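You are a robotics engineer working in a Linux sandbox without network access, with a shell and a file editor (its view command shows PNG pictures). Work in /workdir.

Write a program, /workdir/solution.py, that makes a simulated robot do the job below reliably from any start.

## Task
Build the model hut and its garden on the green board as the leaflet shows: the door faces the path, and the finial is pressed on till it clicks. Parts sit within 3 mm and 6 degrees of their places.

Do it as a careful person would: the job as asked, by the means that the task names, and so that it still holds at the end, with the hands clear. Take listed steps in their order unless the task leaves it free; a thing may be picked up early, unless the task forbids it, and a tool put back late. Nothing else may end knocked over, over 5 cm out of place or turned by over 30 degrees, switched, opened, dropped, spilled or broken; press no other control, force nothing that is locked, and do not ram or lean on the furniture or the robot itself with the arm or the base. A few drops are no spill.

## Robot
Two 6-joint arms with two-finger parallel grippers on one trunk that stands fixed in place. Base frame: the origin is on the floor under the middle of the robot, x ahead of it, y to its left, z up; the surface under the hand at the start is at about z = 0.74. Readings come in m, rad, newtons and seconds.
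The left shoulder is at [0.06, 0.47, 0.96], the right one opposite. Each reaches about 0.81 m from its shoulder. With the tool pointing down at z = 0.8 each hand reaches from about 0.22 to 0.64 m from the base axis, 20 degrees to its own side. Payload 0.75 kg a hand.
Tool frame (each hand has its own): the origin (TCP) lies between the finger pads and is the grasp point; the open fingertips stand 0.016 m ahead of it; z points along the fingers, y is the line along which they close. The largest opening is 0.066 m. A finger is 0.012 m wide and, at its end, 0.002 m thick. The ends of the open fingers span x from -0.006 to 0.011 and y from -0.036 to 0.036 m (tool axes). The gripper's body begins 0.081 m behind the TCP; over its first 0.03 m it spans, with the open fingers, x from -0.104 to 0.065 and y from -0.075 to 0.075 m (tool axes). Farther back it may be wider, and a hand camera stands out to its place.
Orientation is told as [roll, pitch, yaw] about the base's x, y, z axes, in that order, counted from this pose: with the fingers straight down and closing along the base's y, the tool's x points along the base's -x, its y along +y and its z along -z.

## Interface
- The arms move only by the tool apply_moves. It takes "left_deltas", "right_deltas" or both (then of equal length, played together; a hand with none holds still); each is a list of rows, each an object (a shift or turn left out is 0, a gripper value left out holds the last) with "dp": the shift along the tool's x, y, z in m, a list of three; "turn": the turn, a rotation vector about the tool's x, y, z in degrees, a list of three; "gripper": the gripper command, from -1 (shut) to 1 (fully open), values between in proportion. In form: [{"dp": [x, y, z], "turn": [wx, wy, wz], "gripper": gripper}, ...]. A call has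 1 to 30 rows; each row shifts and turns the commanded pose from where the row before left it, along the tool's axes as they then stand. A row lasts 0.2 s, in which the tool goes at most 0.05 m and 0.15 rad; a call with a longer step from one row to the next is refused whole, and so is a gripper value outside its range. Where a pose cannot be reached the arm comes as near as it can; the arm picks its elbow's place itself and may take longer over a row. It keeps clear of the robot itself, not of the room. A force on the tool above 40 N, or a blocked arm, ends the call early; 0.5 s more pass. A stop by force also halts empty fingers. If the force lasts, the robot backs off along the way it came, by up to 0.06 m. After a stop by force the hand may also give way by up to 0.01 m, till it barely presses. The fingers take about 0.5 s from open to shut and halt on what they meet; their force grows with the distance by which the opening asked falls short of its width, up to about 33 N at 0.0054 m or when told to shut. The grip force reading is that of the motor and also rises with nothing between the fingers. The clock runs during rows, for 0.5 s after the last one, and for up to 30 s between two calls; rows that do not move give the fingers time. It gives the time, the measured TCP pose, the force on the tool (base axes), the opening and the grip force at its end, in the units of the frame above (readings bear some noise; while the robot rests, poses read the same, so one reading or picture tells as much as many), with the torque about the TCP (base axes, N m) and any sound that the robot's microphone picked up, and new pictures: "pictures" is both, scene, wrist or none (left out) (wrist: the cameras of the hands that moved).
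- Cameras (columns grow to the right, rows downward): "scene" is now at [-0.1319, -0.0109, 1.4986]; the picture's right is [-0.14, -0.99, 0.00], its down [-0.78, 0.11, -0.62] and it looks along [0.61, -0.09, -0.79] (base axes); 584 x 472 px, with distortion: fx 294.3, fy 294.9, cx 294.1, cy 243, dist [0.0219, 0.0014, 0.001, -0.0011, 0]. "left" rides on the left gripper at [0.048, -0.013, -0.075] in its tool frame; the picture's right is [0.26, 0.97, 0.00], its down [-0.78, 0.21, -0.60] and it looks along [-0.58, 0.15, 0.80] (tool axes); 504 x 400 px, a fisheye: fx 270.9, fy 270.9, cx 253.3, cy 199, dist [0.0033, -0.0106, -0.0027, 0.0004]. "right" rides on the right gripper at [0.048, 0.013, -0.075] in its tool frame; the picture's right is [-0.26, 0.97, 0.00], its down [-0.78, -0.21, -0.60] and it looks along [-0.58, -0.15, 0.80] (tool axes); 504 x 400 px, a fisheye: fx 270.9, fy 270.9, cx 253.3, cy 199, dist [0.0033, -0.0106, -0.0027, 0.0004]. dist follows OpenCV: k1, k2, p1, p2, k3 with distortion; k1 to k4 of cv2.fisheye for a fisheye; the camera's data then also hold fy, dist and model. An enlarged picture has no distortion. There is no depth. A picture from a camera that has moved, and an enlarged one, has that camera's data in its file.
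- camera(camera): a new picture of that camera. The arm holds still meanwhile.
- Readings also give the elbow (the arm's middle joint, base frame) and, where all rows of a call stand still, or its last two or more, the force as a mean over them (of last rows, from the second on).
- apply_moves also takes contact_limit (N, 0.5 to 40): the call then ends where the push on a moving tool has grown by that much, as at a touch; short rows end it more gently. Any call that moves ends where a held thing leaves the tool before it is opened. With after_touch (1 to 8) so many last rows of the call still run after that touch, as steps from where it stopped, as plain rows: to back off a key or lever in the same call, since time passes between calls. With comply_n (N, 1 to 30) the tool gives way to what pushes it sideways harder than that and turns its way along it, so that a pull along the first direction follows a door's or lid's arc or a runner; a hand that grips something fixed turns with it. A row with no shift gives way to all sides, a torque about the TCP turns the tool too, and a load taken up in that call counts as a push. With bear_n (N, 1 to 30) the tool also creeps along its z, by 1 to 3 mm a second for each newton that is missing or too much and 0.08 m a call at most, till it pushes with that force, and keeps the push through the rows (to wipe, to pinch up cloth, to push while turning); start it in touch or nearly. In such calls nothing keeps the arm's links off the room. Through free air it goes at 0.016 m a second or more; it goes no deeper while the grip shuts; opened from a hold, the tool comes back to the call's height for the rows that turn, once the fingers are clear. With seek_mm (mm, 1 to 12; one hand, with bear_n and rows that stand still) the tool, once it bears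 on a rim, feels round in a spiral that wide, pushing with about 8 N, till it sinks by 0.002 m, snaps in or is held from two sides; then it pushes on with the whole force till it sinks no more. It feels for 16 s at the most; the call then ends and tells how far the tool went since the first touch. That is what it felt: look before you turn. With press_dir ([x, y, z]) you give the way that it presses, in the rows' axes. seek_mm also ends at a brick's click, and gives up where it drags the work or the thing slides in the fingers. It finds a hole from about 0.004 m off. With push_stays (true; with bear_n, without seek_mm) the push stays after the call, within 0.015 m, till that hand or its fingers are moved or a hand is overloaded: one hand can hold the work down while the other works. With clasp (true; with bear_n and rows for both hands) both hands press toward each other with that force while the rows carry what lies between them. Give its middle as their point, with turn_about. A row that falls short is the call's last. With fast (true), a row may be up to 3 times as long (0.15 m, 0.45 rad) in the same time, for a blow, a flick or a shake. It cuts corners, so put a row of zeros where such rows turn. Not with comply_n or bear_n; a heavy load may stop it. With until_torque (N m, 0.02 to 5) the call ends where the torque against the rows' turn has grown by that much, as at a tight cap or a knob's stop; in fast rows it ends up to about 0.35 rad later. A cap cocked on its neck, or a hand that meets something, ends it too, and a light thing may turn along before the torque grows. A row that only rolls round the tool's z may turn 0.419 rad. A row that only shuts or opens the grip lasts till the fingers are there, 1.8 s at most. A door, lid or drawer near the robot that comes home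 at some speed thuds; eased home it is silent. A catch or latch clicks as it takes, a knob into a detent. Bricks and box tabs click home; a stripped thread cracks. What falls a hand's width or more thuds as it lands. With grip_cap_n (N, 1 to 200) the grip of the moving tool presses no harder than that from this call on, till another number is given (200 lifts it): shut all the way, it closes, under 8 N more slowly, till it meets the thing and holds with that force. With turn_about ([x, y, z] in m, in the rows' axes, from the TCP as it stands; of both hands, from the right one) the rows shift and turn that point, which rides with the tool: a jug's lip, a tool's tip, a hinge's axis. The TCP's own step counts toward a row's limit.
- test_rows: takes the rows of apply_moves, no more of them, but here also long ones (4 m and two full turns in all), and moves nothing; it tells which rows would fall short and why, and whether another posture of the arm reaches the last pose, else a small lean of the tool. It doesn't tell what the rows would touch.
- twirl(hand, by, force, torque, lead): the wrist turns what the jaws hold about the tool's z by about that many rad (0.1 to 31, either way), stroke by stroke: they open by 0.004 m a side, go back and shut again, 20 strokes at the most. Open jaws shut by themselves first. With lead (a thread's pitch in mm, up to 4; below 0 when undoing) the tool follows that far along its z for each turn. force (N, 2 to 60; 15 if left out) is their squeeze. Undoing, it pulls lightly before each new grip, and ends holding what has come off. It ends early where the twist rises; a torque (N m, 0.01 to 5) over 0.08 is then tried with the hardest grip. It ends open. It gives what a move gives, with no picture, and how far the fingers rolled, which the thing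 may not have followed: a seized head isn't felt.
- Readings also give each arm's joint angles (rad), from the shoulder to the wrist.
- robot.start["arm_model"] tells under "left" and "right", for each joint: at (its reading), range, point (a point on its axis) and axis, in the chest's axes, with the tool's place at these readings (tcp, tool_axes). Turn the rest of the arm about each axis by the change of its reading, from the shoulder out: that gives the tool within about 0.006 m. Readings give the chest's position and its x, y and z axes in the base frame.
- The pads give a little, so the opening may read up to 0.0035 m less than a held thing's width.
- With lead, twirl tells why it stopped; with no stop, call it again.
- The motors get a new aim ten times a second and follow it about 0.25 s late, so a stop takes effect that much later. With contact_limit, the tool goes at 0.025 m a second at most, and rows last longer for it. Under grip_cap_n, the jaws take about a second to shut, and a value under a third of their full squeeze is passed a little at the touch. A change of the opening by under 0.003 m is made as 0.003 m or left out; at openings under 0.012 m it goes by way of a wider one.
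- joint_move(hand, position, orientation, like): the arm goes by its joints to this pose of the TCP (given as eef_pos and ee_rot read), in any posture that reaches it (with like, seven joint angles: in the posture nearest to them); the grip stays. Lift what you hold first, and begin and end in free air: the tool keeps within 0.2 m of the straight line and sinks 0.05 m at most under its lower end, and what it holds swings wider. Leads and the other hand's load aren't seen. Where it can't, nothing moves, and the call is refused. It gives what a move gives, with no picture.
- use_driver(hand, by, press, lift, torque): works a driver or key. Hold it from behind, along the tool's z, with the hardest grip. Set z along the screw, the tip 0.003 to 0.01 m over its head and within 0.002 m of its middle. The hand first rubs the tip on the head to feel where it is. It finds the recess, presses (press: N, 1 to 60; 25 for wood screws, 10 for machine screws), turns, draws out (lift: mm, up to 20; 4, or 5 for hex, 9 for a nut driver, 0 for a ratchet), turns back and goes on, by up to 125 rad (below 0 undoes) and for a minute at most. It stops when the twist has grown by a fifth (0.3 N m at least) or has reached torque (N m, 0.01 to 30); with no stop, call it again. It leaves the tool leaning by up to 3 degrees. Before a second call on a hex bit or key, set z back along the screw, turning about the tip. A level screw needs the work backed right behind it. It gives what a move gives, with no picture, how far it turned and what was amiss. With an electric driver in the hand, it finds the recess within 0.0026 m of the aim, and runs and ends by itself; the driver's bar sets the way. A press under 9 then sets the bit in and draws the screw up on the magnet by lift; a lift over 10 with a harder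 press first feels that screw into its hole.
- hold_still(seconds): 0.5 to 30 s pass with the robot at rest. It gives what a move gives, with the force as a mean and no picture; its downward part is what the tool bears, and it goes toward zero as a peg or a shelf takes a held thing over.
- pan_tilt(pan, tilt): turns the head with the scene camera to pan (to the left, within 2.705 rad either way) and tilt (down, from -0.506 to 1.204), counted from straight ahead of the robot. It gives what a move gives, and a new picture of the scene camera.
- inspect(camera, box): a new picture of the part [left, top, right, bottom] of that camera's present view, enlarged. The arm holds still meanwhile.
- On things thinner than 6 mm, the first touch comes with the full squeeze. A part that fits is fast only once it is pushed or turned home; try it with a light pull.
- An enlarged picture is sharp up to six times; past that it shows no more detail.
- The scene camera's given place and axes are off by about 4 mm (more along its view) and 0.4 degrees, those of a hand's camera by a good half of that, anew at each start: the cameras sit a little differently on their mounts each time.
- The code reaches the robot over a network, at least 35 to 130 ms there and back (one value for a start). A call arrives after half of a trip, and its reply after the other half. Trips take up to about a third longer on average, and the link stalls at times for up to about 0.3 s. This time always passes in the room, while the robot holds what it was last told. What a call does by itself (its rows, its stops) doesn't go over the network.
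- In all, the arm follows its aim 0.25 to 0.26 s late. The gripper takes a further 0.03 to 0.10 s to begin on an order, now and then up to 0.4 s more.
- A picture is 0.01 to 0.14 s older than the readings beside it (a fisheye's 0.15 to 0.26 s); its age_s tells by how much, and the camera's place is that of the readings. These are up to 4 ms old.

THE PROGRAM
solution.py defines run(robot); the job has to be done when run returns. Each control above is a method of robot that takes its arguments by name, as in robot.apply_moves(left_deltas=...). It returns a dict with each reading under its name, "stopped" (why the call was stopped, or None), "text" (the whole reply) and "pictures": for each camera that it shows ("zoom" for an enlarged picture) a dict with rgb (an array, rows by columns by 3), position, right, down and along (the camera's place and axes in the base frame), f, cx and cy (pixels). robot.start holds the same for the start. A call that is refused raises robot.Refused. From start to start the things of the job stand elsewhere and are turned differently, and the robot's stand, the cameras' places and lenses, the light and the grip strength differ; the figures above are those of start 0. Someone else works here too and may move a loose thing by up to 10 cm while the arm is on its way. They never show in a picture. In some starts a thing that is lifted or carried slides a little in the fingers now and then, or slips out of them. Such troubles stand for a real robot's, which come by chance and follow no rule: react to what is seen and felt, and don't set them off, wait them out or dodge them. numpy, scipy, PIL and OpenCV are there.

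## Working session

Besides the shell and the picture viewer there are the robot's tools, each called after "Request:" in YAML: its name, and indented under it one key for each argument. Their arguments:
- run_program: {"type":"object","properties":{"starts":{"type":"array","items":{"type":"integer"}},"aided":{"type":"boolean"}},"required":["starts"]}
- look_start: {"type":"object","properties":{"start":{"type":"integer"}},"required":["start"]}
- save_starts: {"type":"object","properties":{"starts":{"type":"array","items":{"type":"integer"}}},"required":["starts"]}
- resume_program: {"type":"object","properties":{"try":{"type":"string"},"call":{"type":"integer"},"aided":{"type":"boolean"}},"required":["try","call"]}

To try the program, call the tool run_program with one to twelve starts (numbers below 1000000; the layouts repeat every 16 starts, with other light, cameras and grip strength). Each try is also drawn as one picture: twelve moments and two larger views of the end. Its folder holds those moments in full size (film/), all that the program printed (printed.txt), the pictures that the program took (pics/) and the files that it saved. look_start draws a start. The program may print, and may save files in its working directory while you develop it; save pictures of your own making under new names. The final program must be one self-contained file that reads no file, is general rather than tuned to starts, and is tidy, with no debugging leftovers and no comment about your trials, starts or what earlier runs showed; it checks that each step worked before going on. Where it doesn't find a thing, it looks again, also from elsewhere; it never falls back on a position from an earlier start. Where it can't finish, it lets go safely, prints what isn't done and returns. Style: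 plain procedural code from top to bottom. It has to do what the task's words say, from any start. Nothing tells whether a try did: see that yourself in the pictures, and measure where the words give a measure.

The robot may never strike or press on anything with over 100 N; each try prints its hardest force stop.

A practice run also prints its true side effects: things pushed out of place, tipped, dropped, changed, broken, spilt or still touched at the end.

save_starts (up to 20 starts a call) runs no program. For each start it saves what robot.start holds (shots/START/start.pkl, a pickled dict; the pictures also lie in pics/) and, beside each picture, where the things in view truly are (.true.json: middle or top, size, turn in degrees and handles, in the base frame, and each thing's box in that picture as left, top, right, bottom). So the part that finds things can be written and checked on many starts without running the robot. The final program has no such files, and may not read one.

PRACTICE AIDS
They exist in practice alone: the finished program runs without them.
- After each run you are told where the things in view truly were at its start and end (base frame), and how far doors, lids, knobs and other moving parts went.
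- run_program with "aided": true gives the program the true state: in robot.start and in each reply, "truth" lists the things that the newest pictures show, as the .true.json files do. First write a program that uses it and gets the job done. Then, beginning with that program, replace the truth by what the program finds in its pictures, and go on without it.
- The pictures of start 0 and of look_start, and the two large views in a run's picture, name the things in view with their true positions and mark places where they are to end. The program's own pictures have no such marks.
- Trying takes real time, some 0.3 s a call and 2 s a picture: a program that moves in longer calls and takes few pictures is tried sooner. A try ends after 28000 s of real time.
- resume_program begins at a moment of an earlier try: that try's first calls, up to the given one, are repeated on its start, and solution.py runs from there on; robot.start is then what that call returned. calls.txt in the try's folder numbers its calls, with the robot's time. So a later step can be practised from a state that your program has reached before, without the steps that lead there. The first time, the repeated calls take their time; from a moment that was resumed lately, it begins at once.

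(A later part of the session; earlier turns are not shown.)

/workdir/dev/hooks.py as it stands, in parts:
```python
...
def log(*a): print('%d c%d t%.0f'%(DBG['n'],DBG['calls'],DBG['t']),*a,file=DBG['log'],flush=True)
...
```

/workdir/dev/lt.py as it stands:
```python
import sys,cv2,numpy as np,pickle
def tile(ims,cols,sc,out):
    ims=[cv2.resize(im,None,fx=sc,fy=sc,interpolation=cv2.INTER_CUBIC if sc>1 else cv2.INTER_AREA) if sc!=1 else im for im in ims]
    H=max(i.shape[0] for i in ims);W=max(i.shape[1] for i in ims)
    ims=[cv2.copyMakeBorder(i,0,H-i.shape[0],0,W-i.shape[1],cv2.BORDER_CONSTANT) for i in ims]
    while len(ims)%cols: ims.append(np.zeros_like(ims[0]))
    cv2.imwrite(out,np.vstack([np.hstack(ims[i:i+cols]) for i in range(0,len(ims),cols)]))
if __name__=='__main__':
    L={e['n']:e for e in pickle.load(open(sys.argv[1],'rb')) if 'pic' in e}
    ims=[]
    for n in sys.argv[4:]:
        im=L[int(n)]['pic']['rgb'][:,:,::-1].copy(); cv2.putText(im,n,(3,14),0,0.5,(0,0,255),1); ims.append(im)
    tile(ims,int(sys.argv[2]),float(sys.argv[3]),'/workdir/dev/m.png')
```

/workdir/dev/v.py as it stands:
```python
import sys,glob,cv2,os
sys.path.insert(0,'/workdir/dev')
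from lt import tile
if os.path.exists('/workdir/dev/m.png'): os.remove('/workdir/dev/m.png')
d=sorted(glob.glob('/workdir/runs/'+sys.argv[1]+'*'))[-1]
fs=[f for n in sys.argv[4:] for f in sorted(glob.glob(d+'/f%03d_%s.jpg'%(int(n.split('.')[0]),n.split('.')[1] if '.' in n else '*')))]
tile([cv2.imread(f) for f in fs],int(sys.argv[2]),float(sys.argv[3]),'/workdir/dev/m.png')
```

Request:
run_program:
  starts: [32,33,34,35,36,37,38,41,43,44,45,46]

```text
start 32: the program ran to its end; ended at 2046 s after 1459 calls; force stops 0; side effects: hut fence2 is still touched; picture: runs/021_start32/film.png
truly, at the start (base frame, m): green garden board middle [0.44, -0.047, 0.75], turned -86.0 degrees; grooved corner post middle [0.52, 0.345, 0.784], turned -90.0 degrees; grooved corner post middle [0.52, 0.285, 0.784], turned -90.0 degrees; grooved corner post middle [0.52, 0.225, 0.784], turned -90.0 degrees; grooved corner post middle [0.52, 0.165, 0.784], turned -90.0 degrees; plain wall panel middle [0.455, 0.2, 0.779], turned -90.0 degrees; window wall panel middle [0.39, 0.31, 0.779], turned -90.0 degrees; window wall panel middle [0.455, 0.31, 0.779], turned -90.0 degrees; door wall panel middle [0.39, 0.2, 0.779], turned -90.0 degrees; large roof tier middle [0.476, -0.301, 0.765], turned -83.0 degrees; medium roof tier middle [0.312, -0.316, 0.761], turned -83.0 degrees; small roof tier middle [0.296, -0.456, 0.763], turned -83.0 degrees; tree trunk middle [0.538, -0.434, 0.791], turned -83.0 degrees; wide tree crown middle [0.407, -0.452, 0.756], turned -83.0 degrees; small tree crown middle [0.482, -0.441, 0.758], turned -83.0 degrees; rain barrel middle [0.27, 0.31, 0.765], turned -90.0 degrees
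truly, at the end (base frame, m): green garden board middle [0.441, -0.048, 0.75], turned -86.0 degrees; grooved corner post middle [0.428, 0.025, 0.79], turned -86.0 degrees; grooved corner post middle [0.433, -0.052, 0.79], turned 4.0 degrees; grooved corner post middle [0.51, -0.046, 0.79], turned -176.0 degrees; window wall panel middle [0.47, -0.05, 0.795], turned 4.0 degrees; door wall panel middle [0.431, -0.014, 0.795], turned -86.0 degrees; large roof tier middle [0.471, -0.012, 0.843], turned -158.0 degrees; medium roof tier middle [0.471, -0.013, 0.867], turned -143.0 degrees; small roof tier middle [0.472, -0.013, 0.889], turned -124.0 degrees; tree trunk middle [0.499, -0.134, 0.797], turned 95.0 degrees; wide tree crown middle [0.499, -0.134, 0.817], turned -55.0 degrees; small tree crown middle [0.499, -0.134, 0.843], turned 109.0 degrees; rain barrel middle [0.267, 0.311, 0.765], turned -90.0 degrees; picket fence middle [0.355, 0.038, 0.771], turned 94.0 degrees; picket fence middle [0.363, -0.078, 0.771], turned 94.0 degrees; picket fence middle [0.368, -0.142, 0.79], turned -86.0 degrees
Not done: fence, barrel

start 33: the program ran to its end; ended at 2104 s after 1387 calls; force stops 0; side effects: none; picture: runs/021_start33/film.png
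truly, at the start (base frame, m): green garden board middle [0.452, 0.008, 0.75], turned -8.0 degrees; grooved corner post middle [0.52, 0.395, 0.784], turned -90.0 degrees; grooved corner post middle [0.52, 0.335, 0.784], turned -90.0 degrees; grooved corner post middle [0.52, 0.275, 0.784], turned -90.0 degrees; grooved corner post middle [0.52, 0.215, 0.784], turned -90.0 degrees; plain wall panel middle [0.455, 0.25, 0.779], turned -90.0 degrees; window wall panel middle [0.39, 0.36, 0.779], turned -90.0 degrees; window wall panel middle [0.455, 0.36, 0.779], turned -90.0 degrees; door wall panel middle [0.39, 0.25, 0.779], turned -90.0 degrees; large roof tier middle [0.485, -0.231, 0.765], turned -93.0 degrees; medium roof tier middle [0.32, -0.217, 0.761], turned -93.0 degrees; small roof tier middle [0.28, -0.352, 0.763], turned -93.0 degrees; tree trunk middle [0.523, -0.373, 0.791], turned -93.0 degrees; wide tree crown middle [0.39, -0.367, 0.756], turned -93.0 degrees; small tree crown middle [0.466, -0.37, 0.758], turned -93.0 degrees; rain barrel middle [0.27, 0.36, 0.765], turned -90.0 degrees
truly, at the end (base frame, m): green garden board middle [0.453, 0.007, 0.75], turned -8.0 degrees; grooved corner post middle [0.379, 0.009, 0.79], turned -98.0 degrees; grooved corner post middle [0.389, 0.085, 0.79], turned -98.0 degrees; grooved corner post middle [0.454, -0.001, 0.79], turned -7.0 degrees; window wall panel middle [0.384, 0.047, 0.795], turned -96.0 degrees; door wall panel middle [0.417, 0.004, 0.795], turned -8.0 degrees; large roof tier middle [0.423, 0.044, 0.843], turned -176.0 degrees; medium roof tier middle [0.423, 0.044, 0.867], turned 142.0 degrees; small roof tier middle [0.424, 0.044, 0.889], turned 158.0 degrees; tree trunk middle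 [0.549, 0.047, 0.797], turned -8.0 degrees; wide tree crown middle [0.549, 0.047, 0.817], turned -84.0 degrees; small tree crown middle [0.549, 0.047, 0.843], turned -83.0 degrees; rain barrel middle [0.515, -0.023, 0.771], turned -172.0 degrees; picket fence middle [0.351, -0.06, 0.771], turned -8.0 degrees; picket fence middle [0.467, -0.075, 0.771], turned 172.0 degrees; picket fence middle [0.533, -0.084, 0.771], turned 172.0 degrees
The hut and its garden are built.

start 34: the program ran to its end; ended at 1596 s after 1083 calls; force stops 0; side effects: none; picture: runs/021_start34/film.png
truly, at the start (base frame, m): green garden board middle [0.43, 0.054, 0.75], turned -85.0 degrees; grooved corner post middle [0.52, 0.445, 0.784], turned -90.0 degrees; grooved corner post middle [0.52, 0.385, 0.784], turned -90.0 degrees; grooved corner post middle [0.52, 0.325, 0.784], turned -90.0 degrees; grooved corner post middle [0.52, 0.265, 0.784], turned -90.0 degrees; plain wall panel middle [0.455, 0.3, 0.779], turned -90.0 degrees; window wall panel middle [0.39, 0.41, 0.779], turned -90.0 degrees; window wall panel middle [0.455, 0.41, 0.779], turned -90.0 degrees; door wall panel middle [0.39, 0.3, 0.779], turned -90.0 degrees; large roof tier middle [0.508, -0.203, 0.765], turned -94.0 degrees; medium roof tier middle [0.343, -0.188, 0.761], turned -94.0 degrees; small roof tier middle [0.302, -0.322, 0.763], turned -94.0 degrees; tree trunk middle [0.544, -0.346, 0.791], turned -94.0 degrees; wide tree crown middle [0.411, -0.339, 0.756], turned -94.0 degrees; small tree crown middle [0.487, -0.342, 0.758], turned -94.0 degrees; rain barrel middle [0.27, 0.41, 0.765], turned -90.0 degrees
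truly, at the end (base frame, m): green garden board middle [0.432, 0.053, 0.75], turned -86.0 degrees; grooved corner post middle [0.419, 0.125, 0.79], turned -176.0 degrees; grooved corner post middle [0.424, 0.049, 0.79], turned -86.0 degrees; grooved corner post middle [0.5, 0.054, 0.79], turned 94.0 degrees; window wall panel middle [0.462, 0.051, 0.795], turned 4.0 degrees; door wall panel middle [0.422, 0.086, 0.795], turned -85.0 degrees; large roof tier middle [0.461, 0.091, 0.843], turned -162.0 degrees; medium roof tier middle [0.461, 0.091, 0.867], turned 169.0 degrees; small roof tier middle [0.461, 0.09, 0.889], turned -175.0 degrees; tree trunk middle [0.49, -0.033, 0.797], turned -100.0 degrees; wide tree crown middle [0.49, -0.033, 0.817], turned -176.0 degrees; small tree crown middle [0.49, -0.033, 0.843], turned 154.0 degrees; rain barrel middle [0.415, -0.015, 0.771], turned 64.0 degrees; picket fence middle [0.346, 0.139, 0.771], turned -86.0 degrees; picket fence middle [0.354, 0.022, 0.771], turned 94.0 degrees; picket fence middle [0.359, -0.045, 0.771], turned -86.0 degrees
The hut and its garden are built.

start 35: the program ran to its end; ended at 792 s after 538 calls; force stops 0; side effects: none; picture: runs/021_start35/film.png
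truly, at the start (base frame, m): green garden board middle [0.376, -0.059, 0.75], turned -87.0 degrees; grooved corner post middle [0.52, 0.345, 0.784], turned -90.0 degrees; grooved corner post middle [0.52, 0.285, 0.784], turned -90.0 degrees; grooved corner post middle [0.52, 0.225, 0.784], turned -90.0 degrees; grooved corner post middle [0.52, 0.165, 0.784], turned -90.0 degrees; plain wall panel middle [0.455, 0.2, 0.779], turned -90.0 degrees; window wall panel middle [0.39, 0.31, 0.779], turned -90.0 degrees; window wall panel middle [0.455, 0.31, 0.779], turned -90.0 degrees; door wall panel middle [0.39, 0.2, 0.779], turned -90.0 degrees; large roof tier middle [0.485, -0.3, 0.765], turned -90.0 degrees; medium roof tier middle [0.32, -0.295, 0.761], turned -90.0 degrees; small roof tier middle [0.287, -0.431, 0.763], turned -90.0 degrees; tree trunk middle [0.53, -0.44, 0.791], turned -90.0 degrees; wide tree crown middle [0.397, -0.441, 0.756], turned -90.0 degrees; small tree crown middle [0.473, -0.44, 0.758], turned -90.0 degrees; rain barrel middle [0.27, 0.31, 0.765], turned -90.0 degrees
truly, at the end (base frame, m): green garden board middle [0.376, -0.059, 0.75], turned -87.0 degrees; grooved corner post middle [0.365, 0.014, 0.79], turned -87.0 degrees; grooved corner post middle [0.441, 0.018, 0.79], turned 93.0 degrees; grooved corner post middle [0.368, -0.062, 0.79], turned 93.0 degrees; grooved corner post middle [0.445, -0.059, 0.79], turned -87.0 degrees; plain wall panel middle [0.443, -0.021, 0.795], turned -87.0 degrees; window wall panel middle [0.402, 0.016, 0.795], turned -178.0 degrees; window wall panel middle [0.407, -0.061, 0.795], turned 3.0 degrees; door wall panel middle [0.366, -0.025, 0.795], turned -87.0 degrees; large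 roof tier middle [0.406, -0.02, 0.843], turned -102.0 degrees; medium roof tier middle [0.32, -0.295, 0.761], turned -90.0 degrees; small roof tier middle [0.287, -0.431, 0.763], turned -90.0 degrees; tree trunk middle [0.53, -0.44, 0.791], turned -90.0 degrees; wide tree crown middle [0.397, -0.441, 0.756], turned -90.0 degrees; small tree crown middle [0.473, -0.44, 0.758], turned -90.0 degrees; rain barrel middle [0.268, 0.311, 0.765], turned -90.0 degrees
Not done: large roof, medium roof, small roof, finial, trunk, wide crown, small crown, fence, fence, fence, barrel, click of the finial

start 36: the program ran to its end; ended at 1651 s after 1072 calls; force stops 0; side effects: hut eaves is still touched; picture: runs/021_start36/film.png
truly, at the start (base frame, m): green garden board middle [0.426, 0.034, 0.75], turned -85.0 degrees; grooved corner post middle [0.52, 0.445, 0.784], turned -90.0 degrees; grooved corner post middle [0.52, 0.385, 0.784], turned -90.0 degrees; grooved corner post middle [0.52, 0.325, 0.784], turned -90.0 degrees; grooved corner post middle [0.52, 0.265, 0.784], turned -90.0 degrees; plain wall panel middle [0.455, 0.3, 0.779], turned -90.0 degrees; window wall panel middle [0.39, 0.41, 0.779], turned -90.0 degrees; window wall panel middle [0.455, 0.41, 0.779], turned -90.0 degrees; door wall panel middle [0.39, 0.3, 0.779], turned -90.0 degrees; large roof tier middle [0.498, -0.203, 0.765], turned -91.0 degrees; medium roof tier middle [0.333, -0.196, 0.761], turned -91.0 degrees; small roof tier middle [0.299, -0.332, 0.763], turned -91.0 degrees; tree trunk middle [0.542, -0.343, 0.791], turned -91.0 degrees; wide tree crown middle [0.409, -0.343, 0.756], turned -91.0 degrees; small tree crown middle [0.485, -0.343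, 0.758], turned -91.0 degrees; rain barrel middle [0.27, 0.41, 0.765], turned -90.0 degrees
truly, at the end (base frame, m): green garden board middle [0.427, 0.033, 0.75], turned -86.0 degrees; grooved corner post middle [0.414, 0.105, 0.79], turned -176.0 degrees; grooved corner post middle [0.49, 0.11, 0.79], turned -86.0 degrees; grooved corner post middle [0.42, -0.013, 0.77], turned -171.0 degrees; grooved corner post middle [0.495, 0.035, 0.79], turned 94.0 degrees; plain wall panel middle [0.492, 0.072, 0.795], turned -86.0 degrees; window wall panel middle [0.453, 0.108, 0.795], turned -177.0 degrees; window wall panel middle [0.456, 0.032, 0.795], turned 4.0 degrees; door wall panel middle [0.424, 0.067, 0.795], turned -72.0 degrees; large roof tier middle [0.456, 0.07, 0.856], turned -146.0 degrees; medium roof tier middle [0.333, -0.196, 0.761], turned -91.0 degrees; small roof tier middle [0.299, -0.332, 0.763], turned -91.0 degrees; tree trunk middle [0.542, -0.343, 0.791], turned -91.0 degrees; wide tree crown middle [0.409, -0.343, 0.756], turned -91.0 degrees; small tree crown middle [0.485, -0.343, 0.758], turned -91.0 degrees; rain barrel middle [0.27, 0.41, 0.765], turned -90.0 degrees
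Not done: large roof, medium roof, small roof, finial, trunk, wide crown, small crown, fence, fence, fence, barrel, click of the finial

start 37: the program ran to its end; ended at 1645 s after 1158 calls; force stops 0; side effects: none; picture: runs/021_start37/film.png
truly, at the start (base frame, m): green garden board middle [0.44, 0.065, 0.75], turned -180.0 degrees; grooved corner post middle [0.52, 0.445, 0.784], turned -90.0 degrees; grooved corner post middle [0.52, 0.385, 0.784], turned -90.0 degrees; grooved corner post middle [0.52, 0.325, 0.784], turned -90.0 degrees; grooved corner post middle [0.52, 0.265, 0.784], turned -90.0 degrees; plain wall panel middle [0.455, 0.3, 0.779], turned -90.0 degrees; window wall panel middle [0.39, 0.41, 0.779], turned -90.0 degrees; window wall panel middle [0.455, 0.41, 0.779], turned -90.0 degrees; door wall panel middle [0.39, 0.3, 0.779], turned -90.0 degrees; large roof tier middle [0.51, -0.216, 0.765], turned -98.0 degrees; medium roof tier middle [0.347, -0.187, 0.761], turned -98.0 degrees; small roof tier middle [0.295, -0.317, 0.763], turned -98.0 degrees; tree trunk middle [0.534, -0.361, 0.791], turned -98.0 degrees; wide tree crown middle [0.403, -0.343, 0.756], turned -98.0 degrees; small tree crown middle [0.478, -0.353, 0.758], turned -98.0 degrees; rain barrel middle [0.27, 0.41, 0.765], turned -90.0 degrees
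truly, at the end (base frame, m): green garden board middle [0.441, 0.065, 0.75], turned -180.0 degrees; grooved corner post middle [0.514, 0.073, 0.79], turned -90.0 degrees; grooved corner post middle [0.514, -0.003, 0.79], turned -90.0 degrees; grooved corner post middle [0.437, 0.073, 0.79], turned -90.0 degrees; grooved corner post middle [0.438, -0.004, 0.79], turned 90.0 degrees; plain wall panel middle [0.477, -0.004, 0.795], turned 0.0 degrees; window wall panel middle [0.437, 0.035, 0.795], turned -89.0 degrees; door wall panel middle [0.474, 0.072, 0.795], turned -179.0 degrees; large roof tier middle [0.477, 0.034, 0.843], turned -165.0 degrees; medium roof tier middle [0.476, 0.034, 0.867], turned 150.0 degrees; small roof tier middle [0.476, 0.034, 0.889], turned -164.0 degrees; tree trunk middle [0.351, 0.013, 0.797], turned -76.0 degrees; wide tree crown middle [0.351, 0.013, 0.817], turned -76.0 degrees; small tree crown middle [0.351, 0.013, 0.843], turned 120.0 degrees; rain barrel middle [0.375, 0.086, 0.771], turned 15.0 degrees; picket fence middle [0.533, 0.145, 0.771], turned 0.0 degrees
The hut and its garden are built.

start 38: the program ran to its end; ended at 1564 s after 1089 calls; force stops 0; side effects: none; picture: runs/021_start38/film.png
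truly, at the start (base frame, m): green garden board middle [0.447, 0.038, 0.75], turned -175.0 degrees; grooved corner post middle [0.62, 0.395, 0.784], turned -90.0 degrees; grooved corner post middle [0.62, 0.335, 0.784], turned -90.0 degrees; grooved corner post middle [0.62, 0.275, 0.784], turned -90.0 degrees; grooved corner post middle [0.62, 0.215, 0.784], turned -90.0 degrees; plain wall panel middle [0.555, 0.25, 0.779], turned -90.0 degrees; window wall panel middle [0.49, 0.36, 0.779], turned -90.0 degrees; window wall panel middle [0.555, 0.36, 0.779], turned -90.0 degrees; door wall panel middle [0.49, 0.25, 0.779], turned -90.0 degrees; large roof tier middle [0.597, -0.267, 0.765], turned -96.0 degrees; medium roof tier middle [0.433, -0.246, 0.761], turned -96.0 degrees; small roof tier middle [0.387, -0.378, 0.763], turned -96.0 degrees; tree trunk middle [0.628, -0.411, 0.791], turned -96.0 degrees; wide tree crown middle [0.495, -0.399, 0.756], turned -96.0 degrees; small tree crown middle [0.571, -0.405, 0.758], turned -96.0 degrees; rain barrel middle [0.37, 0.36, 0.765], turned -90.0 degrees
truly, at the end (base frame, m): green garden board middle [0.448, 0.039, 0.75], turned -176.0 degrees; grooved corner post middle [0.443, 0.047, 0.79], turned -85.0 degrees; grooved corner post middle [0.45, -0.03, 0.79], turned -175.0 degrees; plain wall panel middle [0.488, -0.027, 0.795], turned 4.0 degrees; window wall panel middle [0.447, 0.01, 0.795], turned -86.0 degrees; large roof tier middle [0.487, 0.013, 0.843], turned -22.0 degrees; medium roof tier middle [0.487, 0.014, 0.867], turned -175.0 degrees; small roof tier middle [0.488, 0.014, 0.889], turned -175.0 degrees; tree trunk middle [0.362, -0.02, 0.797], turned -85.0 degrees; wide tree crown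 middle [0.362, -0.02, 0.817], turned -71.0 degrees; small tree crown middle [0.57, -0.405, 0.758], turned -96.0 degrees; rain barrel middle [0.369, 0.36, 0.765], turned -90.0 degrees; picket fence middle [0.424, 0.388, 0.765], turned -90.0 degrees; picket fence middle [0.424, 0.305, 0.765], turned -90.0 degrees; picket fence middle [0.424, 0.222, 0.765], turned -90.0 degrees; roof finial middle [0.488, 0.014, 0.909], turned -116.0 degrees
Not done: wide crown, small crown, fence, fence, fence, barrel

start 41: the program ran to its end; ended at 661 s after 415 calls; force stops 0; side effects: none; picture: runs/021_start41/film.png
truly, at the start (base frame, m): green garden board middle [0.423, -0.109, 0.75], turned -15.0 degrees; grooved corner post middle [0.52, 0.295, 0.784], turned -90.0 degrees; grooved corner post middle [0.52, 0.235, 0.784], turned -90.0 degrees; grooved corner post middle [0.52, 0.175, 0.784], turned -90.0 degrees; grooved corner post middle [0.52, 0.115, 0.784], turned -90.0 degrees; plain wall panel middle [0.455, 0.15, 0.779], turned -90.0 degrees; window wall panel middle [0.39, 0.26, 0.779], turned -90.0 degrees; window wall panel middle [0.455, 0.26, 0.779], turned -90.0 degrees; door wall panel middle [0.39, 0.15, 0.779], turned -90.0 degrees; large roof tier middle [0.479, -0.353, 0.765], turned -80.0 degrees; medium roof tier middle [0.316, -0.377, 0.761], turned -80.0 degrees; small roof tier middle [0.307, -0.516, 0.763], turned -80.0 degrees; tree trunk middle [0.548, -0.482, 0.791], turned -80.0 degrees; wide tree crown middle [0.417, -0.507, 0.756], turned -80.0 degrees; small tree crown middle [0.492, -0.492, 0.758], turned -80.0 degrees; rain barrel middle [0.27, 0.26, 0.765], turned -90.0 degrees
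truly, at the end (base frame, m): green garden board middle [0.423, -0.109, 0.75], turned -15.0 degrees; grooved corner post middle [0.35, -0.098, 0.79], turned -14.0 degrees; grooved corner post middle [0.371, -0.025, 0.79], turned -15.0 degrees; grooved corner post middle [0.424, -0.117, 0.79], turned -105.0 degrees; grooved corner post middle [0.444, -0.045, 0.79], turned -104.0 degrees; plain wall panel middle [0.455, 0.15, 0.779], turned -90.0 degrees; window wall panel middle [0.39, 0.26, 0.779], turned -90.0 degrees; window wall panel middle [0.259, 0.01, 0.744], turned 1.0 degrees; door wall panel middle [0.388, -0.107, 0.795], turned -14.0 degrees; large roof tier middle [0.479, -0.353, 0.765], turned -80.0 degrees; medium roof tier middle [0.316, -0.377, 0.761], turned -80.0 degrees; small roof tier middle [0.307, -0.516, 0.763], turned -80.0 degrees; tree trunk middle [0.548, -0.482, 0.791], turned -80.0 degrees; wide tree crown middle [0.417, -0.507, 0.756], turned -80.0 degrees; small tree crown middle [0.492, -0.492, 0.758], turned -80.0 degrees; rain barrel middle [0.27, 0.26, 0.765], turned -90.0 degrees
Not done: window wall, window wall, plain wall, large roof, medium roof, small roof, finial, trunk, wide crown, small crown, fence, fence, fence, barrel, click of the finial

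start 43: the program ran to its end; ended at 763 s after 503 calls; force stops 0; side effects: none; picture: runs/021_start43/film.png
truly, at the start (base frame, m): green garden board middle [0.412, 0.04, 0.75], turned 161.0 degrees; grooved corner post middle [0.52, 0.445, 0.784], turned -90.0 degrees; grooved corner post middle [0.52, 0.385, 0.784], turned -90.0 degrees; grooved corner post middle [0.52, 0.325, 0.784], turned -90.0 degrees; grooved corner post middle [0.52, 0.265, 0.784], turned -90.0 degrees; plain wall panel middle [0.455, 0.3, 0.779], turned -90.0 degrees; window wall panel middle [0.39, 0.41, 0.779], turned -90.0 degrees; window wall panel middle [0.455, 0.41, 0.779], turned -90.0 degrees; door wall panel middle [0.39, 0.3, 0.779], turned -90.0 degrees; large roof tier middle [0.49, -0.212, 0.765], turned -86.0 degrees; medium roof tier middle [0.325, -0.22, 0.761], turned -86.0 degrees; small roof tier middle [0.303, -0.358, 0.763], turned -86.0 degrees; tree trunk middle [0.546, -0.349, 0.791], turned -86.0 degrees; wide tree crown middle [0.413, -0.36, 0.756], turned -86.0 degrees; small tree crown middle [0.489, -0.353, 0.758], turned -86.0 degrees; rain barrel middle [0.27, 0.41, 0.765], turned -90.0 degrees
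truly, at the end (base frame, m): green garden board middle [0.412, 0.04, 0.75], turned 161.0 degrees; grooved corner post middle [0.484, 0.023, 0.79], turned -109.0 degrees; grooved corner post middle [0.46, -0.049, 0.79], turned -19.0 degrees; grooved corner post middle [0.412, 0.048, 0.79], turned -109.0 degrees; grooved corner post middle [0.388, -0.024, 0.79], turned -19.0 degrees; plain wall panel middle [0.425, -0.037, 0.795], turned -18.0 degrees; window wall panel middle [0.472, -0.013, 0.795], turned 71.0 degrees; window wall panel middle [0.4, 0.012, 0.795], turned -109.0 degrees; door wall panel middle [0.448, 0.035, 0.795], turned 161.0 degrees; large roof tier middle [0.49, -0.212, 0.765], turned -87.0 degrees; medium roof tier middle [0.325, -0.22, 0.761], turned -86.0 degrees; small roof tier middle [0.303, -0.358, 0.763], turned -86.0 degrees; tree trunk middle [0.546, -0.349, 0.791], turned -86.0 degrees; wide tree crown middle [0.413, -0.36, 0.756], turned -86.0 degrees; small tree crown middle [0.489, -0.353, 0.758], turned -86.0 degrees; rain barrel middle [0.269, 0.41, 0.765], turned -90.0 degrees
Not done: large roof, medium roof, small roof, finial, trunk, wide crown, small crown, fence, fence, fence, barrel, click of the finial

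start 44: the program ran to its end; ended at 1788 s after 1231 calls; force stops 0; side effects: none; picture: runs/021_start44/film.png
truly, at the start (base frame, m): green garden board middle [0.511, 0.103, 0.75], turned -83.0 degrees; grooved corner post middle [0.57, 0.495, 0.784], turned -90.0 degrees; grooved corner post middle [0.57, 0.435, 0.784], turned -90.0 degrees; grooved corner post middle [0.57, 0.375, 0.784], turned -90.0 degrees; grooved corner post middle [0.57, 0.315, 0.784], turned -90.0 degrees; plain wall panel middle [0.505, 0.35, 0.779], turned -90.0 degrees; window wall panel middle [0.44, 0.46, 0.779], turned -90.0 degrees; window wall panel middle [0.505, 0.46, 0.779], turned -90.0 degrees; door wall panel middle [0.44, 0.35, 0.779], turned -90.0 degrees; large roof tier middle [0.528, -0.147, 0.765], turned -89.0 degrees; medium roof tier middle [0.363, -0.145, 0.761], turned -89.0 degrees; small roof tier middle [0.332, -0.282, 0.763], turned -89.0 degrees; tree trunk middle [0.576, -0.286, 0.791], turned -89.0 degrees; wide tree crown middle [0.443, -0.289, 0.756], turned -89.0 degrees; small tree crown middle [0.519, -0.287, 0.758], turned -89.0 degrees; rain barrel middle [0.32, 0.46, 0.765], turned -90.0 degrees
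truly, at the end (base frame, m): green garden board middle [0.512, 0.102, 0.75], turned -83.0 degrees; grooved corner post middle [0.495, 0.173, 0.79], turned 97.0 degrees; grooved corner post middle [0.505, 0.098, 0.79], turned -83.0 degrees; grooved corner post middle [0.581, 0.107, 0.79], turned 7.0 degrees; window wall panel middle [0.543, 0.102, 0.795], turned 7.0 degrees; door wall panel middle [0.5, 0.135, 0.795], turned -83.0 degrees; large roof tier middle [0.54, 0.139, 0.843], turned 107.0 degrees; medium roof tier middle [0.54, 0.139, 0.867], turned -128.0 degrees; small roof tier middle [0.54, 0.138, 0.889], turned 109.0 degrees; tree trunk middle [0.574, 0.019, 0.797], turned -144.0 degrees; wide tree crown middle [0.574, 0.018, 0.817], turned -144.0 degrees; small tree crown middle [0.574, 0.019, 0.843], turned -128.0 degrees; rain barrel middle [0.498, 0.034, 0.771], turned 52.0 degrees; picket fence middle [0.422, 0.184, 0.771], turned -83.0 degrees; picket fence middle [0.436, 0.067, 0.771], turned 97.0 degrees; picket fence middle [0.444, 0.001, 0.771], turned -83.0 degrees
The hut and its garden are built.

start 45: the program ran to its end; ended at 1719 s after 1208 calls; force stops 0; side effects: none; picture: runs/021_start45/film.png
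truly, at the start (base frame, m): green garden board middle [0.397, -0.088, 0.75], turned -91.0 degrees; grooved corner post middle [0.52, 0.295, 0.784], turned -90.0 degrees; grooved corner post middle [0.52, 0.235, 0.784], turned -90.0 degrees; grooved corner post middle [0.52, 0.175, 0.784], turned -90.0 degrees; grooved corner post middle [0.52, 0.115, 0.784], turned -90.0 degrees; plain wall panel middle [0.455, 0.15, 0.779], turned -90.0 degrees; window wall panel middle [0.39, 0.26, 0.779], turned -90.0 degrees; window wall panel middle [0.455, 0.26, 0.779], turned -90.0 degrees; door wall panel middle [0.39, 0.15, 0.779], turned -90.0 degrees; large roof tier middle [0.489, -0.349, 0.765], turned -94.0 degrees; medium roof tier middle [0.325, -0.333, 0.761], turned -94.0 degrees; small roof tier middle [0.283, -0.467, 0.763], turned -94.0 degrees; tree trunk middle [0.525, -0.492, 0.791], turned -94.0 degrees; wide tree crown middle [0.393, -0.484, 0.756], turned -94.0 degrees; small tree crown middle [0.468, -0.488, 0.758], turned -94.0 degrees; rain barrel middle [0.27, 0.26, 0.765], turned -90.0 degrees
truly, at the end (base frame, m): green garden board middle [0.397, -0.088, 0.75], turned -91.0 degrees; grooved corner post middle [0.391, -0.015, 0.79], turned 89.0 degrees; grooved corner post middle [0.389, -0.091, 0.79], turned -90.0 degrees; grooved corner post middle [0.466, -0.093, 0.79], turned -92.0 degrees; window wall panel middle [0.428, -0.092, 0.795], turned -2.0 degrees; door wall panel middle [0.39, -0.053, 0.795], turned -91.0 degrees; large roof tier middle [0.43, -0.053, 0.843], turned -91.0 degrees; medium roof tier middle [0.431, -0.052, 0.867], turned -62.0 degrees; small roof tier middle [0.431, -0.052, 0.889], turned 104.0 degrees;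 tree trunk middle [0.448, -0.179, 0.797], turned -92.0 degrees; wide tree crown middle [0.448, -0.179, 0.817], turned -76.0 degrees; small tree crown middle [0.447, -0.179, 0.843], turned -91.0 degrees; rain barrel middle [0.255, 0.196, 0.765], turned -83.0 degrees; picket fence middle [0.319, 0.005, 0.771], turned 89.0 degrees; picket fence middle [0.317, -0.111, 0.771], turned 89.0 degrees; picket fence middle [0.316, -0.178, 0.771], turned -91.0 degrees
Not done: barrel

start 46: the program ran to its end; ended at 1612 s after 1079 calls; force stops 0; side effects: none; picture: runs/021_start46/film.png
truly, at the start (base frame, m): green garden board middle [0.377, 0.062, 0.75], turned -84.0 degrees; grooved corner post middle [0.52, 0.445, 0.784], turned -90.0 degrees; grooved corner post middle [0.52, 0.385, 0.784], turned -90.0 degrees; grooved corner post middle [0.52, 0.325, 0.784], turned -90.0 degrees; grooved corner post middle [0.52, 0.265, 0.784], turned -90.0 degrees; plain wall panel middle [0.455, 0.3, 0.779], turned -90.0 degrees; window wall panel middle [0.39, 0.41, 0.779], turned -90.0 degrees; window wall panel middle [0.455, 0.41, 0.779], turned -90.0 degrees; door wall panel middle [0.39, 0.3, 0.779], turned -90.0 degrees; large roof tier middle [0.479, -0.206, 0.765], turned -79.0 degrees; medium roof tier middle [0.316, -0.233, 0.761], turned -79.0 degrees; small roof tier middle [0.31, -0.373, 0.763], turned -79.0 degrees; tree trunk middle [0.55, -0.334, 0.791], turned -79.0 degrees; wide tree crown middle [0.42, -0.361, 0.756], turned -79.0 degrees; small tree crown middle [0.494, -0.346, 0.758], turned -79.0 degrees; rain barrel middle [0.27, 0.41, 0.765], turned -90.0 degrees
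truly, at the end (base frame, m): green garden board middle [0.38, 0.061, 0.75], turned -82.0 degrees; grooved corner post middle [0.362, 0.132, 0.79], turned -172.0 degrees; grooved corner post middle [0.372, 0.057, 0.79], turned -82.0 degrees; grooved corner post middle [0.448, 0.067, 0.79], turned 98.0 degrees; window wall panel middle [0.41, 0.062, 0.795], turned 7.0 degrees; door wall panel middle [0.367, 0.095, 0.795], turned -82.0 degrees; large roof tier middle [0.403, 0.101, 0.843], turned 174.0 degrees; medium roof tier middle [0.403, 0.102, 0.867], turned 174.0 degrees; small roof tier middle [0.402, 0.102, 0.889], turned -124.0 degrees; tree trunk middle [0.443, -0.021, 0.797], turned 98.0 degrees; wide tree crown middle [0.444, -0.021, 0.817], turned 173.0 degrees; small tree crown middle [0.444, -0.021, 0.843], turned 98.0 degrees; rain barrel middle [0.367, -0.008, 0.771], turned 52.0 degrees; picket fence middle [0.288, 0.141, 0.771], turned 98.0 degrees; picket fence middle [0.304, 0.025, 0.771], turned 98.0 degrees; picket fence middle [0.313, -0.042, 0.771], turned 98.0 degrees
The hut and its garden are built.
```

```bash
cd /workdir && cat > dev/s.py <<'EOF'
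import sys,glob,re
full=len(sys.argv)>2
for d in sorted(glob.glob('/workdir/runs/'+sys.argv[1]+'*')):
    rows=[]; cur=None
    for l in open(d+'/log.txt'):
        w=l.split(); t=' '.join(w[3:])
        if t.startswith('> pick'):
            cur={'s':'%s %s %s:'%(w[0],w[1],t[7:].replace('left','L').replace('right','R').replace(' tilt ','/')),'odd':False,'low':1,'n':0,'name':t[7:].replace('left ','').replace('right ','')[:2]}; rows.append(cur)
        elif cur is None:
            if t.startswith('fit') and 'False' in t: print('  early F',w[0],end='')
        elif t.startswith('< pick'):
            cur['s']+=' '+w[6] if w[5]=='True' else ' PICKFAIL '+w[6]; cur['odd']|=w[5]!='True'
        elif t.startswith('< sink'): cur['s']+=' s%.0f'%(float(w[5])*1e3); cur['n']+=1
        elif t.startswith('< press'): cur['s']+=' press '+w[5]; cur['odd']|=w[5]!='True'
        elif t.startswith('> place') and 'via' in t: cur['s']+=' via'; cur['name']+='v'
        elif t.startswith('< place'): cur['s']+=' '+' '.join(w[5:]); cur['odd']|=w[5]!='True'
        elif t.startswith('fit'):
            if 'False' in t: cur['s']+=' F'+w[0]; cur['odd']=True
            else: cur['low']=min([cur['low']]+[float(x) for x in re.findall(r' (\d\.\d\d)/',t)])
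        elif (t.startswith('REPLY') and 'snap' not in t and not ('left the tool' in t and 'finial' in cur['s'])) or t.startswith('!'): cur['s']+=' {'+t.replace('REPLY ','')[:90]+'}'; cur['odd']=True
    print(d.split('/')[-1],' '.join(r['name']+str(r['n']) for r in rows))
    for r in rows:
        if full or r['odd'] or r['n']>3: print('   ',r['s'][:420],'low %.2f'%r['low'])
EOF
python3 dev/s.py 021
```

```text
021_start32 po1 po1 po1 pov1 po1 do1 wiv2 wi1 wi1 pl1 la1 me1 sm1 fi1 tr1 wi1 sm1 fe1 fev1 fe1 fe12
    113 c762 L finial/-24: w22.6 s-1 F119 F120 True [0.2 -0.8 0.0] press False F124 press True low 0.67
    132 c918 R wide crown/-12: w55.0 s1 F138 True [2.0 0.2 0.2] low 0.56
    140 c971 R small crown/-6: w37.8 s2 F146 True [1.8 0.7 0.2] low 0.69
    169 c1174 R fence/-42: w5.1 s9 s8 s8 s7 s6 s6 s6 s4 s4 s4 s4 s4 False [0.4 16.6 0.7] {!FAIL} low 0.61
021_start33 po1 po1 po1 po1 do1 wi1 wi1 pl1 la1 me1 sm1 fi1 trv1 tr1 wiv1 wi1 sm2 fe1 fev1 fe2 fev1 fe2 bav1 ba1
    76 c486 R large roof/-18: F77 F78 w26.8 s1 True [1.3 0.8 0.4] low 0.75
021_start34 po1 po1 po1 po1 do1 wi2 wi1 pl1 la1 me1 sm1 fi1 tr1 wi1 sm1 fe1 fe1 fe1 ba1
    84 c552 R medium roof/-36: w26.6 s1 F90 True [0.3 0.0 0.3] low 0.75
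    99 c658 L finial/-12: w23.0 F104 s-0 True [0.6 -0.2 0.0] press True low 0.56
    122 c834 R small crown/-12: w38.9 s2 F128 True [1.2 -0.7 0.1] low 0.52
021_start35 po1 po1 po1 po1 do1 wi1 wi1 pl1 la1
    55 c309 L window wall/-36: w4.9 s0 F61 F62 F63 True [0.3 0.4 0.7] low 0.82
    78 c487 R large roof/-12: w26.8 s0 False [3.3 0.4 0.3] {!FAIL} low 0.75
021_start36 po1 po1 po1 po1 do1 wi10 wi1 pl1 la12
    55 c304 L window wall/-12: w4.8 s23 s21 s20 s9 s5 s5 s4 s4 s4 s3 True [0.3 0.5 1.0] low 0.52
    85 c825 R large roof/-30: w27.2 s8 s8 s8 s9 s8 s9 s8 s9 s8 s9 s8 s9 False [1.0 13.6 0.7] {!FAIL} low 0.77
021_start37 po1 po1 po1 po1 do1 wi1 wi1 pl1 la1 me1 sm1 fi1 tr1 wi1 sm4 fe1 fe1 fe1 ba1
    69 c440 L plain wall/-30: w4.7 s-0 F75 F76 F77 True [0.4 0.4 0.3] low 0.70
    114 c793 R wide crown/0: w53.0 s-0 F120 True [1.4 0.2 0.1] low 0.60
    122 c847 R small crown/-6: w37.6 s17 s17 s17 s2 F131 F133 True [1.8 0.5 0.0] low 0.58
021_start38 po1 po1 po1 po1 do1 wi1 wi1 pl7 la1 me1 sm1 fi1 tr1 wi1
    69 c452 L plain wall/-42: w4.9 s4 s4 s4 s3 s3 s3 F80 s2 F82 F83 F84 True [0.1 -0.0 0.7] low 0.67
    92 c782 R medium roof/-24: w26.8 s1 F98 True [0.1 0.4 0.3] low 0.74
    107 c890 L finial/18: w23.0 s-2 F113 F114 True [2.8 -1.3 0.2] press True low 0.67
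    124 c1036 R wide crown/0: w53.2 s-0 F130 False [3.7 0.1 0.3] {!FAIL} low 0.66
021_start41 po1 po1 pov1 po1 po1 do1 wiv1
    62 c366 L window wall/0: w5.0 via s1 F69 F70 F71 False [0.0 0.0 0.0] {!FAIL} low 0.77
021_start43 po1 po1 po1 po1 do1 wi1 wi1 pl1 la0
    76 c487 R large roof/-12: {stopped in row 6 (right hand): the held thing left the tool; the commanded pose is now the} PICKFAIL w0.0 {!FAIL} low 0.80
021_start44 po1 po1 po1 po1 do1 wi1 wi1 pl1 lav3 la1 me1 smv1 sm1 fi1 tr1 wi1 sm2 fe1 fe1 fe1 ba1
    76 c477 R large roof/-12: w26.8 via s2 s2 F84 s2 True [1.9 0.4 1.1] low 0.54
    109 c739 L small roof/-12: w12.5 s0 F115 True [0.2 -0.0 0.2] low 0.71
021_start45 po1 po1 po1 pov1 po1 do1 wiv1 wi1 wi1 pl1 la2 me1 sm1 fi1 tr1 wi1 sm1 fe1 fev1 fe1 fe1 ba0
    99 c666 R medium roof/-0: w26.7 s0 F105 True [0.3 0.3 0.4] low 0.81
    171 c1202 L barrel/0: F172 F173 F174 PICKFAIL w41.8 {!FAIL} low 1.00
021_start46 po1 po1 po1 po1 do1 wi1 wi1 pl1 la1 me1 sm1 fi1 tr1 wi1 sm1 fe1 fe1 fe1 ba1
    83 c535 R medium roof/-30: w26.9 s-0 F89 True [0.8 0.2 0.1] low 0.76
    113 c767 R wide crown/-6: w53.0 s-0 F119 True [0.1 0.4 0.1] low 0.75
    121 c817 R small crown/-12: w39.0 s1 F127 True [0.5 0.1 0.1] low 0.63
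```

```bash
cd /workdir && awk '$1>=53 && $1<=64' runs/021_start36/log.txt | grep -v "line_up" | cut -c1-160 | awk '!/ cr /||($1==60)' | head -60; python3 dev/v.py 021_start36 3 0.75 53 60 61
```

```text
53 c280 t456 fit ['l', 'l', 's'] True 0.6s door wall 0.87/149 [0.1 -0.0 -0.2][0.0 -0.1 -0.0] board 0.95/880 [-0.0 -0.1 0.0][-0.0 0.0 -0.0] |
53 c280 t456 > sink [-0.4 1.1 4.8][0.1 -0.0 0.2]
53 c295 t482 < sink -0.0003 [0.9 -1.6 -70.3][-0.1 0.0 0.0]
54 c299 t484 fit ['l', 'l', 's'] True 0.6s door wall 0.81/68 [-0.4 -0.0 -0.3][-0.0 0.0 -0.0] board 0.85/747 [0.0 0.0 -0.0][-0.0 0.0 0.0] | post=0.22/32
55 c304 t489 fit ['l', 'l', 's'] True 0.8s door wall 0.83/142 [-0.0 0.6 -0.0][-0.1 -0.0 0.6] board 0.88/1043 [0.0 0.0 -0.0][-0.0 0.0 0.0] |
55 c304 t489 < place True [0.6 -0.0 0.6]
55 c304 t489 DUMP window wall
55 c304 t489 > pick left window wall tilt -12
56 c309 t496 fit ['l', 'l', 's'] True 0.9s window wall 0.85/181 [-0.0 0.1 -0.0][-0.0 -0.0 0.0] |
57 c313 t500 fit ['l', 'l', 's'] True 0.6s window wall 0.83/187 [0.0 -0.0 -0.0][-0.0 -0.0 0.0] |
58 c325 t517 fit ['l', 'l', 's'] True 0.9s window wall 0.89/145 [-0.4 -0.3 0.1][0.1 0.2 -0.1] |
58 c325 t517 < pick True w4.8 [0.4 -0.1 0.4][-0.1 0.5 0.1]
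58 c325 t517 > place window wall
59 c329 t524 fit ['l', 'l', 's'] True 0.9s window wall 0.67/127 [-0.4 -0.4 -0.7][-0.2 0.3 0.1] board 0.88/941 [0.0 0.1 0.0][-0.0 0.0 -0.0] | post=0.17/85
60 c333 t527 fit ['l', 'l', 's'] True 0.6s window wall 0.52/172 [-1.0 0.1 -0.3][0.1 0.7 0.1] board 0.79/922 [0.0 -0.0 -0.0][-0.0 0.0 -0.0] | leaflet=0.26/42 pos
60 c333 t527 > sink [-1.0 3.6 0.8][0.7 1.0 0.3]
60 c334 t530   cr [1.0 -3.6 -3.0] (0.0,)  left [-2.0 0.4 -0.3] sl [-0.8 1.1 -1.2 -0.4 0.7 -0.6] F [-17 21 -3] w4.8
60 c335 t532   cr [-2.0 0.4 -3.0] (0.0,)  left [-1.4 -0.3 -3.3] sl [-0.9 0.8 -1.1 -0.4 1.0 -0.5] F [-14 17 -4] w4.8
60 c336 t534   cr [-1.4 -0.3 -1.5] (1.0,)  left [1.5 -1.0 0.8] sl [-1.2 -0.3 0.7 -0.4 0.6 -0.7] F [9 -10 -0] w4.8
60 c337 t535   cr [0.0 0.0 -6.0] (0.0,)  left [-0.9 1.5 -2.5] sl [-0.5 0.1 1.5 0.1 -1.2 -0.3] F [12 -14 5] w4.8
60 c338 t537   cr [-0.5 0.8 -6.0] (0.0,)  left [-1.3 1.0 -3.1] sl [-0.9 0.4 1.8 -0.1 -1.2 -1.3] F [12 -14 6] w4.8
60 c339 t538   cr [-0.9 0.9 -6.0] (0.0,)  left [-0.3 0.5 -4.3] sl [-1.0 0.0 1.7 -0.1 -1.1 -0.9] F [15 -17 5] w4.8
60 c340 t540   cr [-0.6 0.7 -6.0] (0.0,)  left [-0.2 0.7 -4.6] sl [-0.1 0.0 1.7 -0.4 -1.0 -0.5] F [14 -16 4] w4.8
60 c341 t542   cr [-0.4 0.7 -6.0] (0.0,)  left [-1.0 0.9 -2.6] sl [-0.3 0.3 1.8 -0.2 -1.1 -0.9] F [12 -14 5] w4.8
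60 c342 t543   cr [-0.7 0.8 -6.0] (0.0,)  left [-0.8 0.8 -1.0] sl [0.3 0.5 2.0 -0.4 -1.1 -1.1] F [12 -15 6] w4.8
60 c343 t545   cr [-0.7 0.8 -6.0] (0.0,)  left [-1.0 1.5 -3.5] sl [0.3 1.0 2.1 -0.4 -1.3 -1.6] F [9 -11 8] w4.8
60 c344 t547   cr [-0.9 1.1 -6.0] (0.0,)  left [-1.4 1.6 -5.7] sl [0.6 1.5 1.2 -0.4 -1.5 -1.1] F [-2 2 7] w4.8
60 c345 t548   cr [-1.2 1.4 -1.5] (1.0,)  left [-1.4 1.2 -0.9] sl [0.3 0.9 1.8 -0.4 -0.3 -1.3] F [7 -8 6] w4.8
60 c346 t550   cr [-1.3 1.3 -1.5] (2.5,)  left [0.2 -1.2 1.1] sl [-0.3 0.2 1.5 -0.2 -0.4 -1.3] F [10 -12 3] w4.8
60 c347 t552   cr [-0.6 0.0 -6.0] (0.0,)  left [-1.8 1.7 -3.8] sl [-1.0 1.7 -0.3 -0.4 -0.8 -1.6] F [-13 17 3] w4.8
60 c348 t553   cr [-1.2 0.8 -6.0] (0.0,)  left [-1.7 1.9 -5.7] sl [-0.7 1.3 0.8 -0.1 -1.2 -0.6] F [-3 4 5] w4.8
60 c349 t555   cr [-1.4 1.3 -1.5] (1.0,)  left [-0.5 0.4 -0.8] sl [-0.9 0.2 1.0 -1.0 0.3 -1.0] F [7 -8 1] w4.8
60 c350 t557   cr [-1.0 0.9 -6.0] (0.0,)  left [0.6 1.0 -1.1] sl [-0.2 0.3 1.1 -0.3 -1.1 -0.8] F [8 -9 3] w4.8
60 c351 t558   cr [-0.2 0.9 -6.0] (0.0,)  left [0.5 0.5 0.5] sl [0.4 0.3 1.2 0.0 -1.0 -0.2] F [8 -10 3] w4.8
60 c352 t560   cr [0.2 0.7 -6.0] (0.0,)  left [-1.7 0.8 -4.1] sl [0.5 1.5 -0.5 0.1 -1.2 -0.9] F [-13 16 4] w4.8
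60 c353 t562   cr [-0.8 0.8 -6.0] (0.0,)  left [-1.8 1.5 -5.0] sl [0.1 1.6 -0.3 1.1 -1.1 -0.1] F [-13 15 4] w4.8
60 c354 t563   cr [-1.3 1.1 -6.0] (0.0,)  left [-1.7 1.5 -5.8] sl [0.4 1.4 0.2 0.9 -1.4 -0.6] F [-8 9 5] w4.8
60 c355 t565   cr [-1.5 1.3 -1.5] (1.0,)  left [-1.2 0.6 -1.0] sl [-1.2 0.0 1.8 0.3 1.0 -0.3] F [13 -14 1] w4.8
60 c356 t566   cr [-1.3 0.9 -1.5] (2.5,)  left [-0.7 -0.3 -1.2] sl [-1.0 -0.2 1.9 -0.4 0.3 -1.0] F [16 -18 2] w4.8
60 c357 t568   cr [-0.3 0.4 -1.5] (2.5,)  left [-0.2 0.2 -1.0] sl [-1.1 0.2 2.2 -0.1 -1.1 -1.3] F [15 -17 4] w4.8
60 c358 t570   cr [-1.3 0.8 -1.5] (2.5,)  left [-1.0 0.7 -1.6] sl [-0.5 -0.3 1.6 -0.8 1.2 -1.4] F [14 -16 -0] w4.8
60 c359 t571   cr [-1.1 -0.5 -1.5] (4.0,)  left [-0.8 -0.5 -1.5] sl [-1.4 -0.1 1.3 -1.0 0.4 -0.8] F [11 -12 1] w4.8
60 c359 t571 < sink 0.0233 [-0.2 0.8 -46.7][0.4 0.8 -0.1]
60 c360 t573   cr [0.2 -0.8 8.0] ()  left [1.9 2.1 -0.7] sl [-0.2 0.7 -1.2 -0.8 1.1 -0.5] F [-13 16 -3] w4.8
60 c361 t575   cr [1.9 2.1 8.0] ()  left [1.2 0.7 1.0] sl [0.3 0.3 -1.1 -0.8 1.1 -0.1] F [-10 12 -4] w4.8
60 c362 t576   cr [1.2 0.7 8.0] ()  left [-0.8 -0.6 -0.6] sl [0.7 0.2 -1.2 -1.2 1.1 -0.0] F [-10 11 -5] w4.8
60 c363 t578   cr [-0.8 -0.6 8.0] ()  left [-1.0 -0.3 -2.0] sl [-0.0 0.2 -1.2 -0.6 1.1 0.1] F [-10 12 -5] w4.8
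60 c364 t580   cr [-1.0 -0.3 8.0] ()  left [0.2 1.3 -1.4] sl [-0.8 0.3 -1.2 -0.7 1.1 0.5] F [-9 12 -5] w4.8
60 c365 t582   cr [0.2 1.3 8.0] ()  left [-0.7 2.4 -4.7] sl [0.2 0.5 -1.1 -0.5 1.1 0.4] F [-12 14 -5] w4.8
60 c366 t583   cr [-0.7 2.4 -3.7] ()  left [0.3 -1.3 -0.7] sl [1.2 -1.1 1.2 -0.7 0.4 0.2] F [19 -23 1] w4.8
60 c367 t585   cr [0.3 -1.3 -0.7] ()  left [-0.3 -0.7 0.8] sl [-0.0 -0.6 1.0 -0.6 -1.1 -0.3] F [15 -18 2] w4.8
60 c368 t587   cr [-0.3 -0.7 0.8] ()  left [0.5 0.1 1.8] sl [-0.2 -0.5 1.1 -0.4 -1.0 -0.2] F [15 -18 3] w4.8
60 c369 t588   cr [0.5 0.1 1.8] ()  left [0.6 0.1 1.7] sl [-0.7 -0.3 0.6 -0.2 -1.1 -0.3] F [10 -11 1] w4.8
61 c374 t592 fit ['l', 'l', 's'] True 0.6s window wall 0.70/166 [-0.5 0.0 -0.5][0.0 0.2 -0.0] board 0.74/917 [-0.0 0.0 -0.0][-0.0 0.0 0.0] | leaflet=0.33/41 pos
61 c374 t592 > sink [-0.3 -1.4 10.0][-0.0 -0.1 -0.4]
61 c403 t641 < sink 0.0207 [1.3 1.1 -49.3][-0.5 -1.0 -1.0]
62 c414 t656 fit ['l', 'l', 's'] True 0.7s window wall 0.59/158 [-0.0 0.1 -0.3][0.1 -0.0 0.0] board 0.73/926 [0.0 -0.0 -0.0][-0.0 0.0 -0.0] | leaflet=0.29/39 po
62 c414 t656 > sink [-0.8 0.1 5.6][0.1 0.1 -0.6]
62 c436 t693 < sink 0.0200 [2.6 2.4 -50.0][-0.6 -0.9 -0.5]
63 c449 t711 fit ['l', 'l', 's'] True 0.7s window wall 0.61/171 [-0.2 -0.2 -0.3][-0.0 0.0 0.1] board 0.76/932 [0.0 -0.0 -0.0][0.0 -0.0 -0.0] | leaflet=0.30/40 p
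```

```bash
cd /workdir && awk '$1==59' runs/021_start36/log.txt | cut -c1-200; python3 dev/v.py 021_start36 3 0.8 59 60
```

```text
59 c329 t524 fit ['l', 'l', 's'] True 0.9s window wall 0.67/127 [-0.4 -0.4 -0.7][-0.2 0.3 0.1] board 0.88/941 [0.0 0.1 0.0][-0.0 0.0 -0.0] | post=0.17/85
59 c329 t524 > line_up [-1.3 0.8 16.5][0.8 0.1 -0.3]
59 c330 t527 < line_up True [0.2 2.4 0.9][0.6 0.3 0.1]
```

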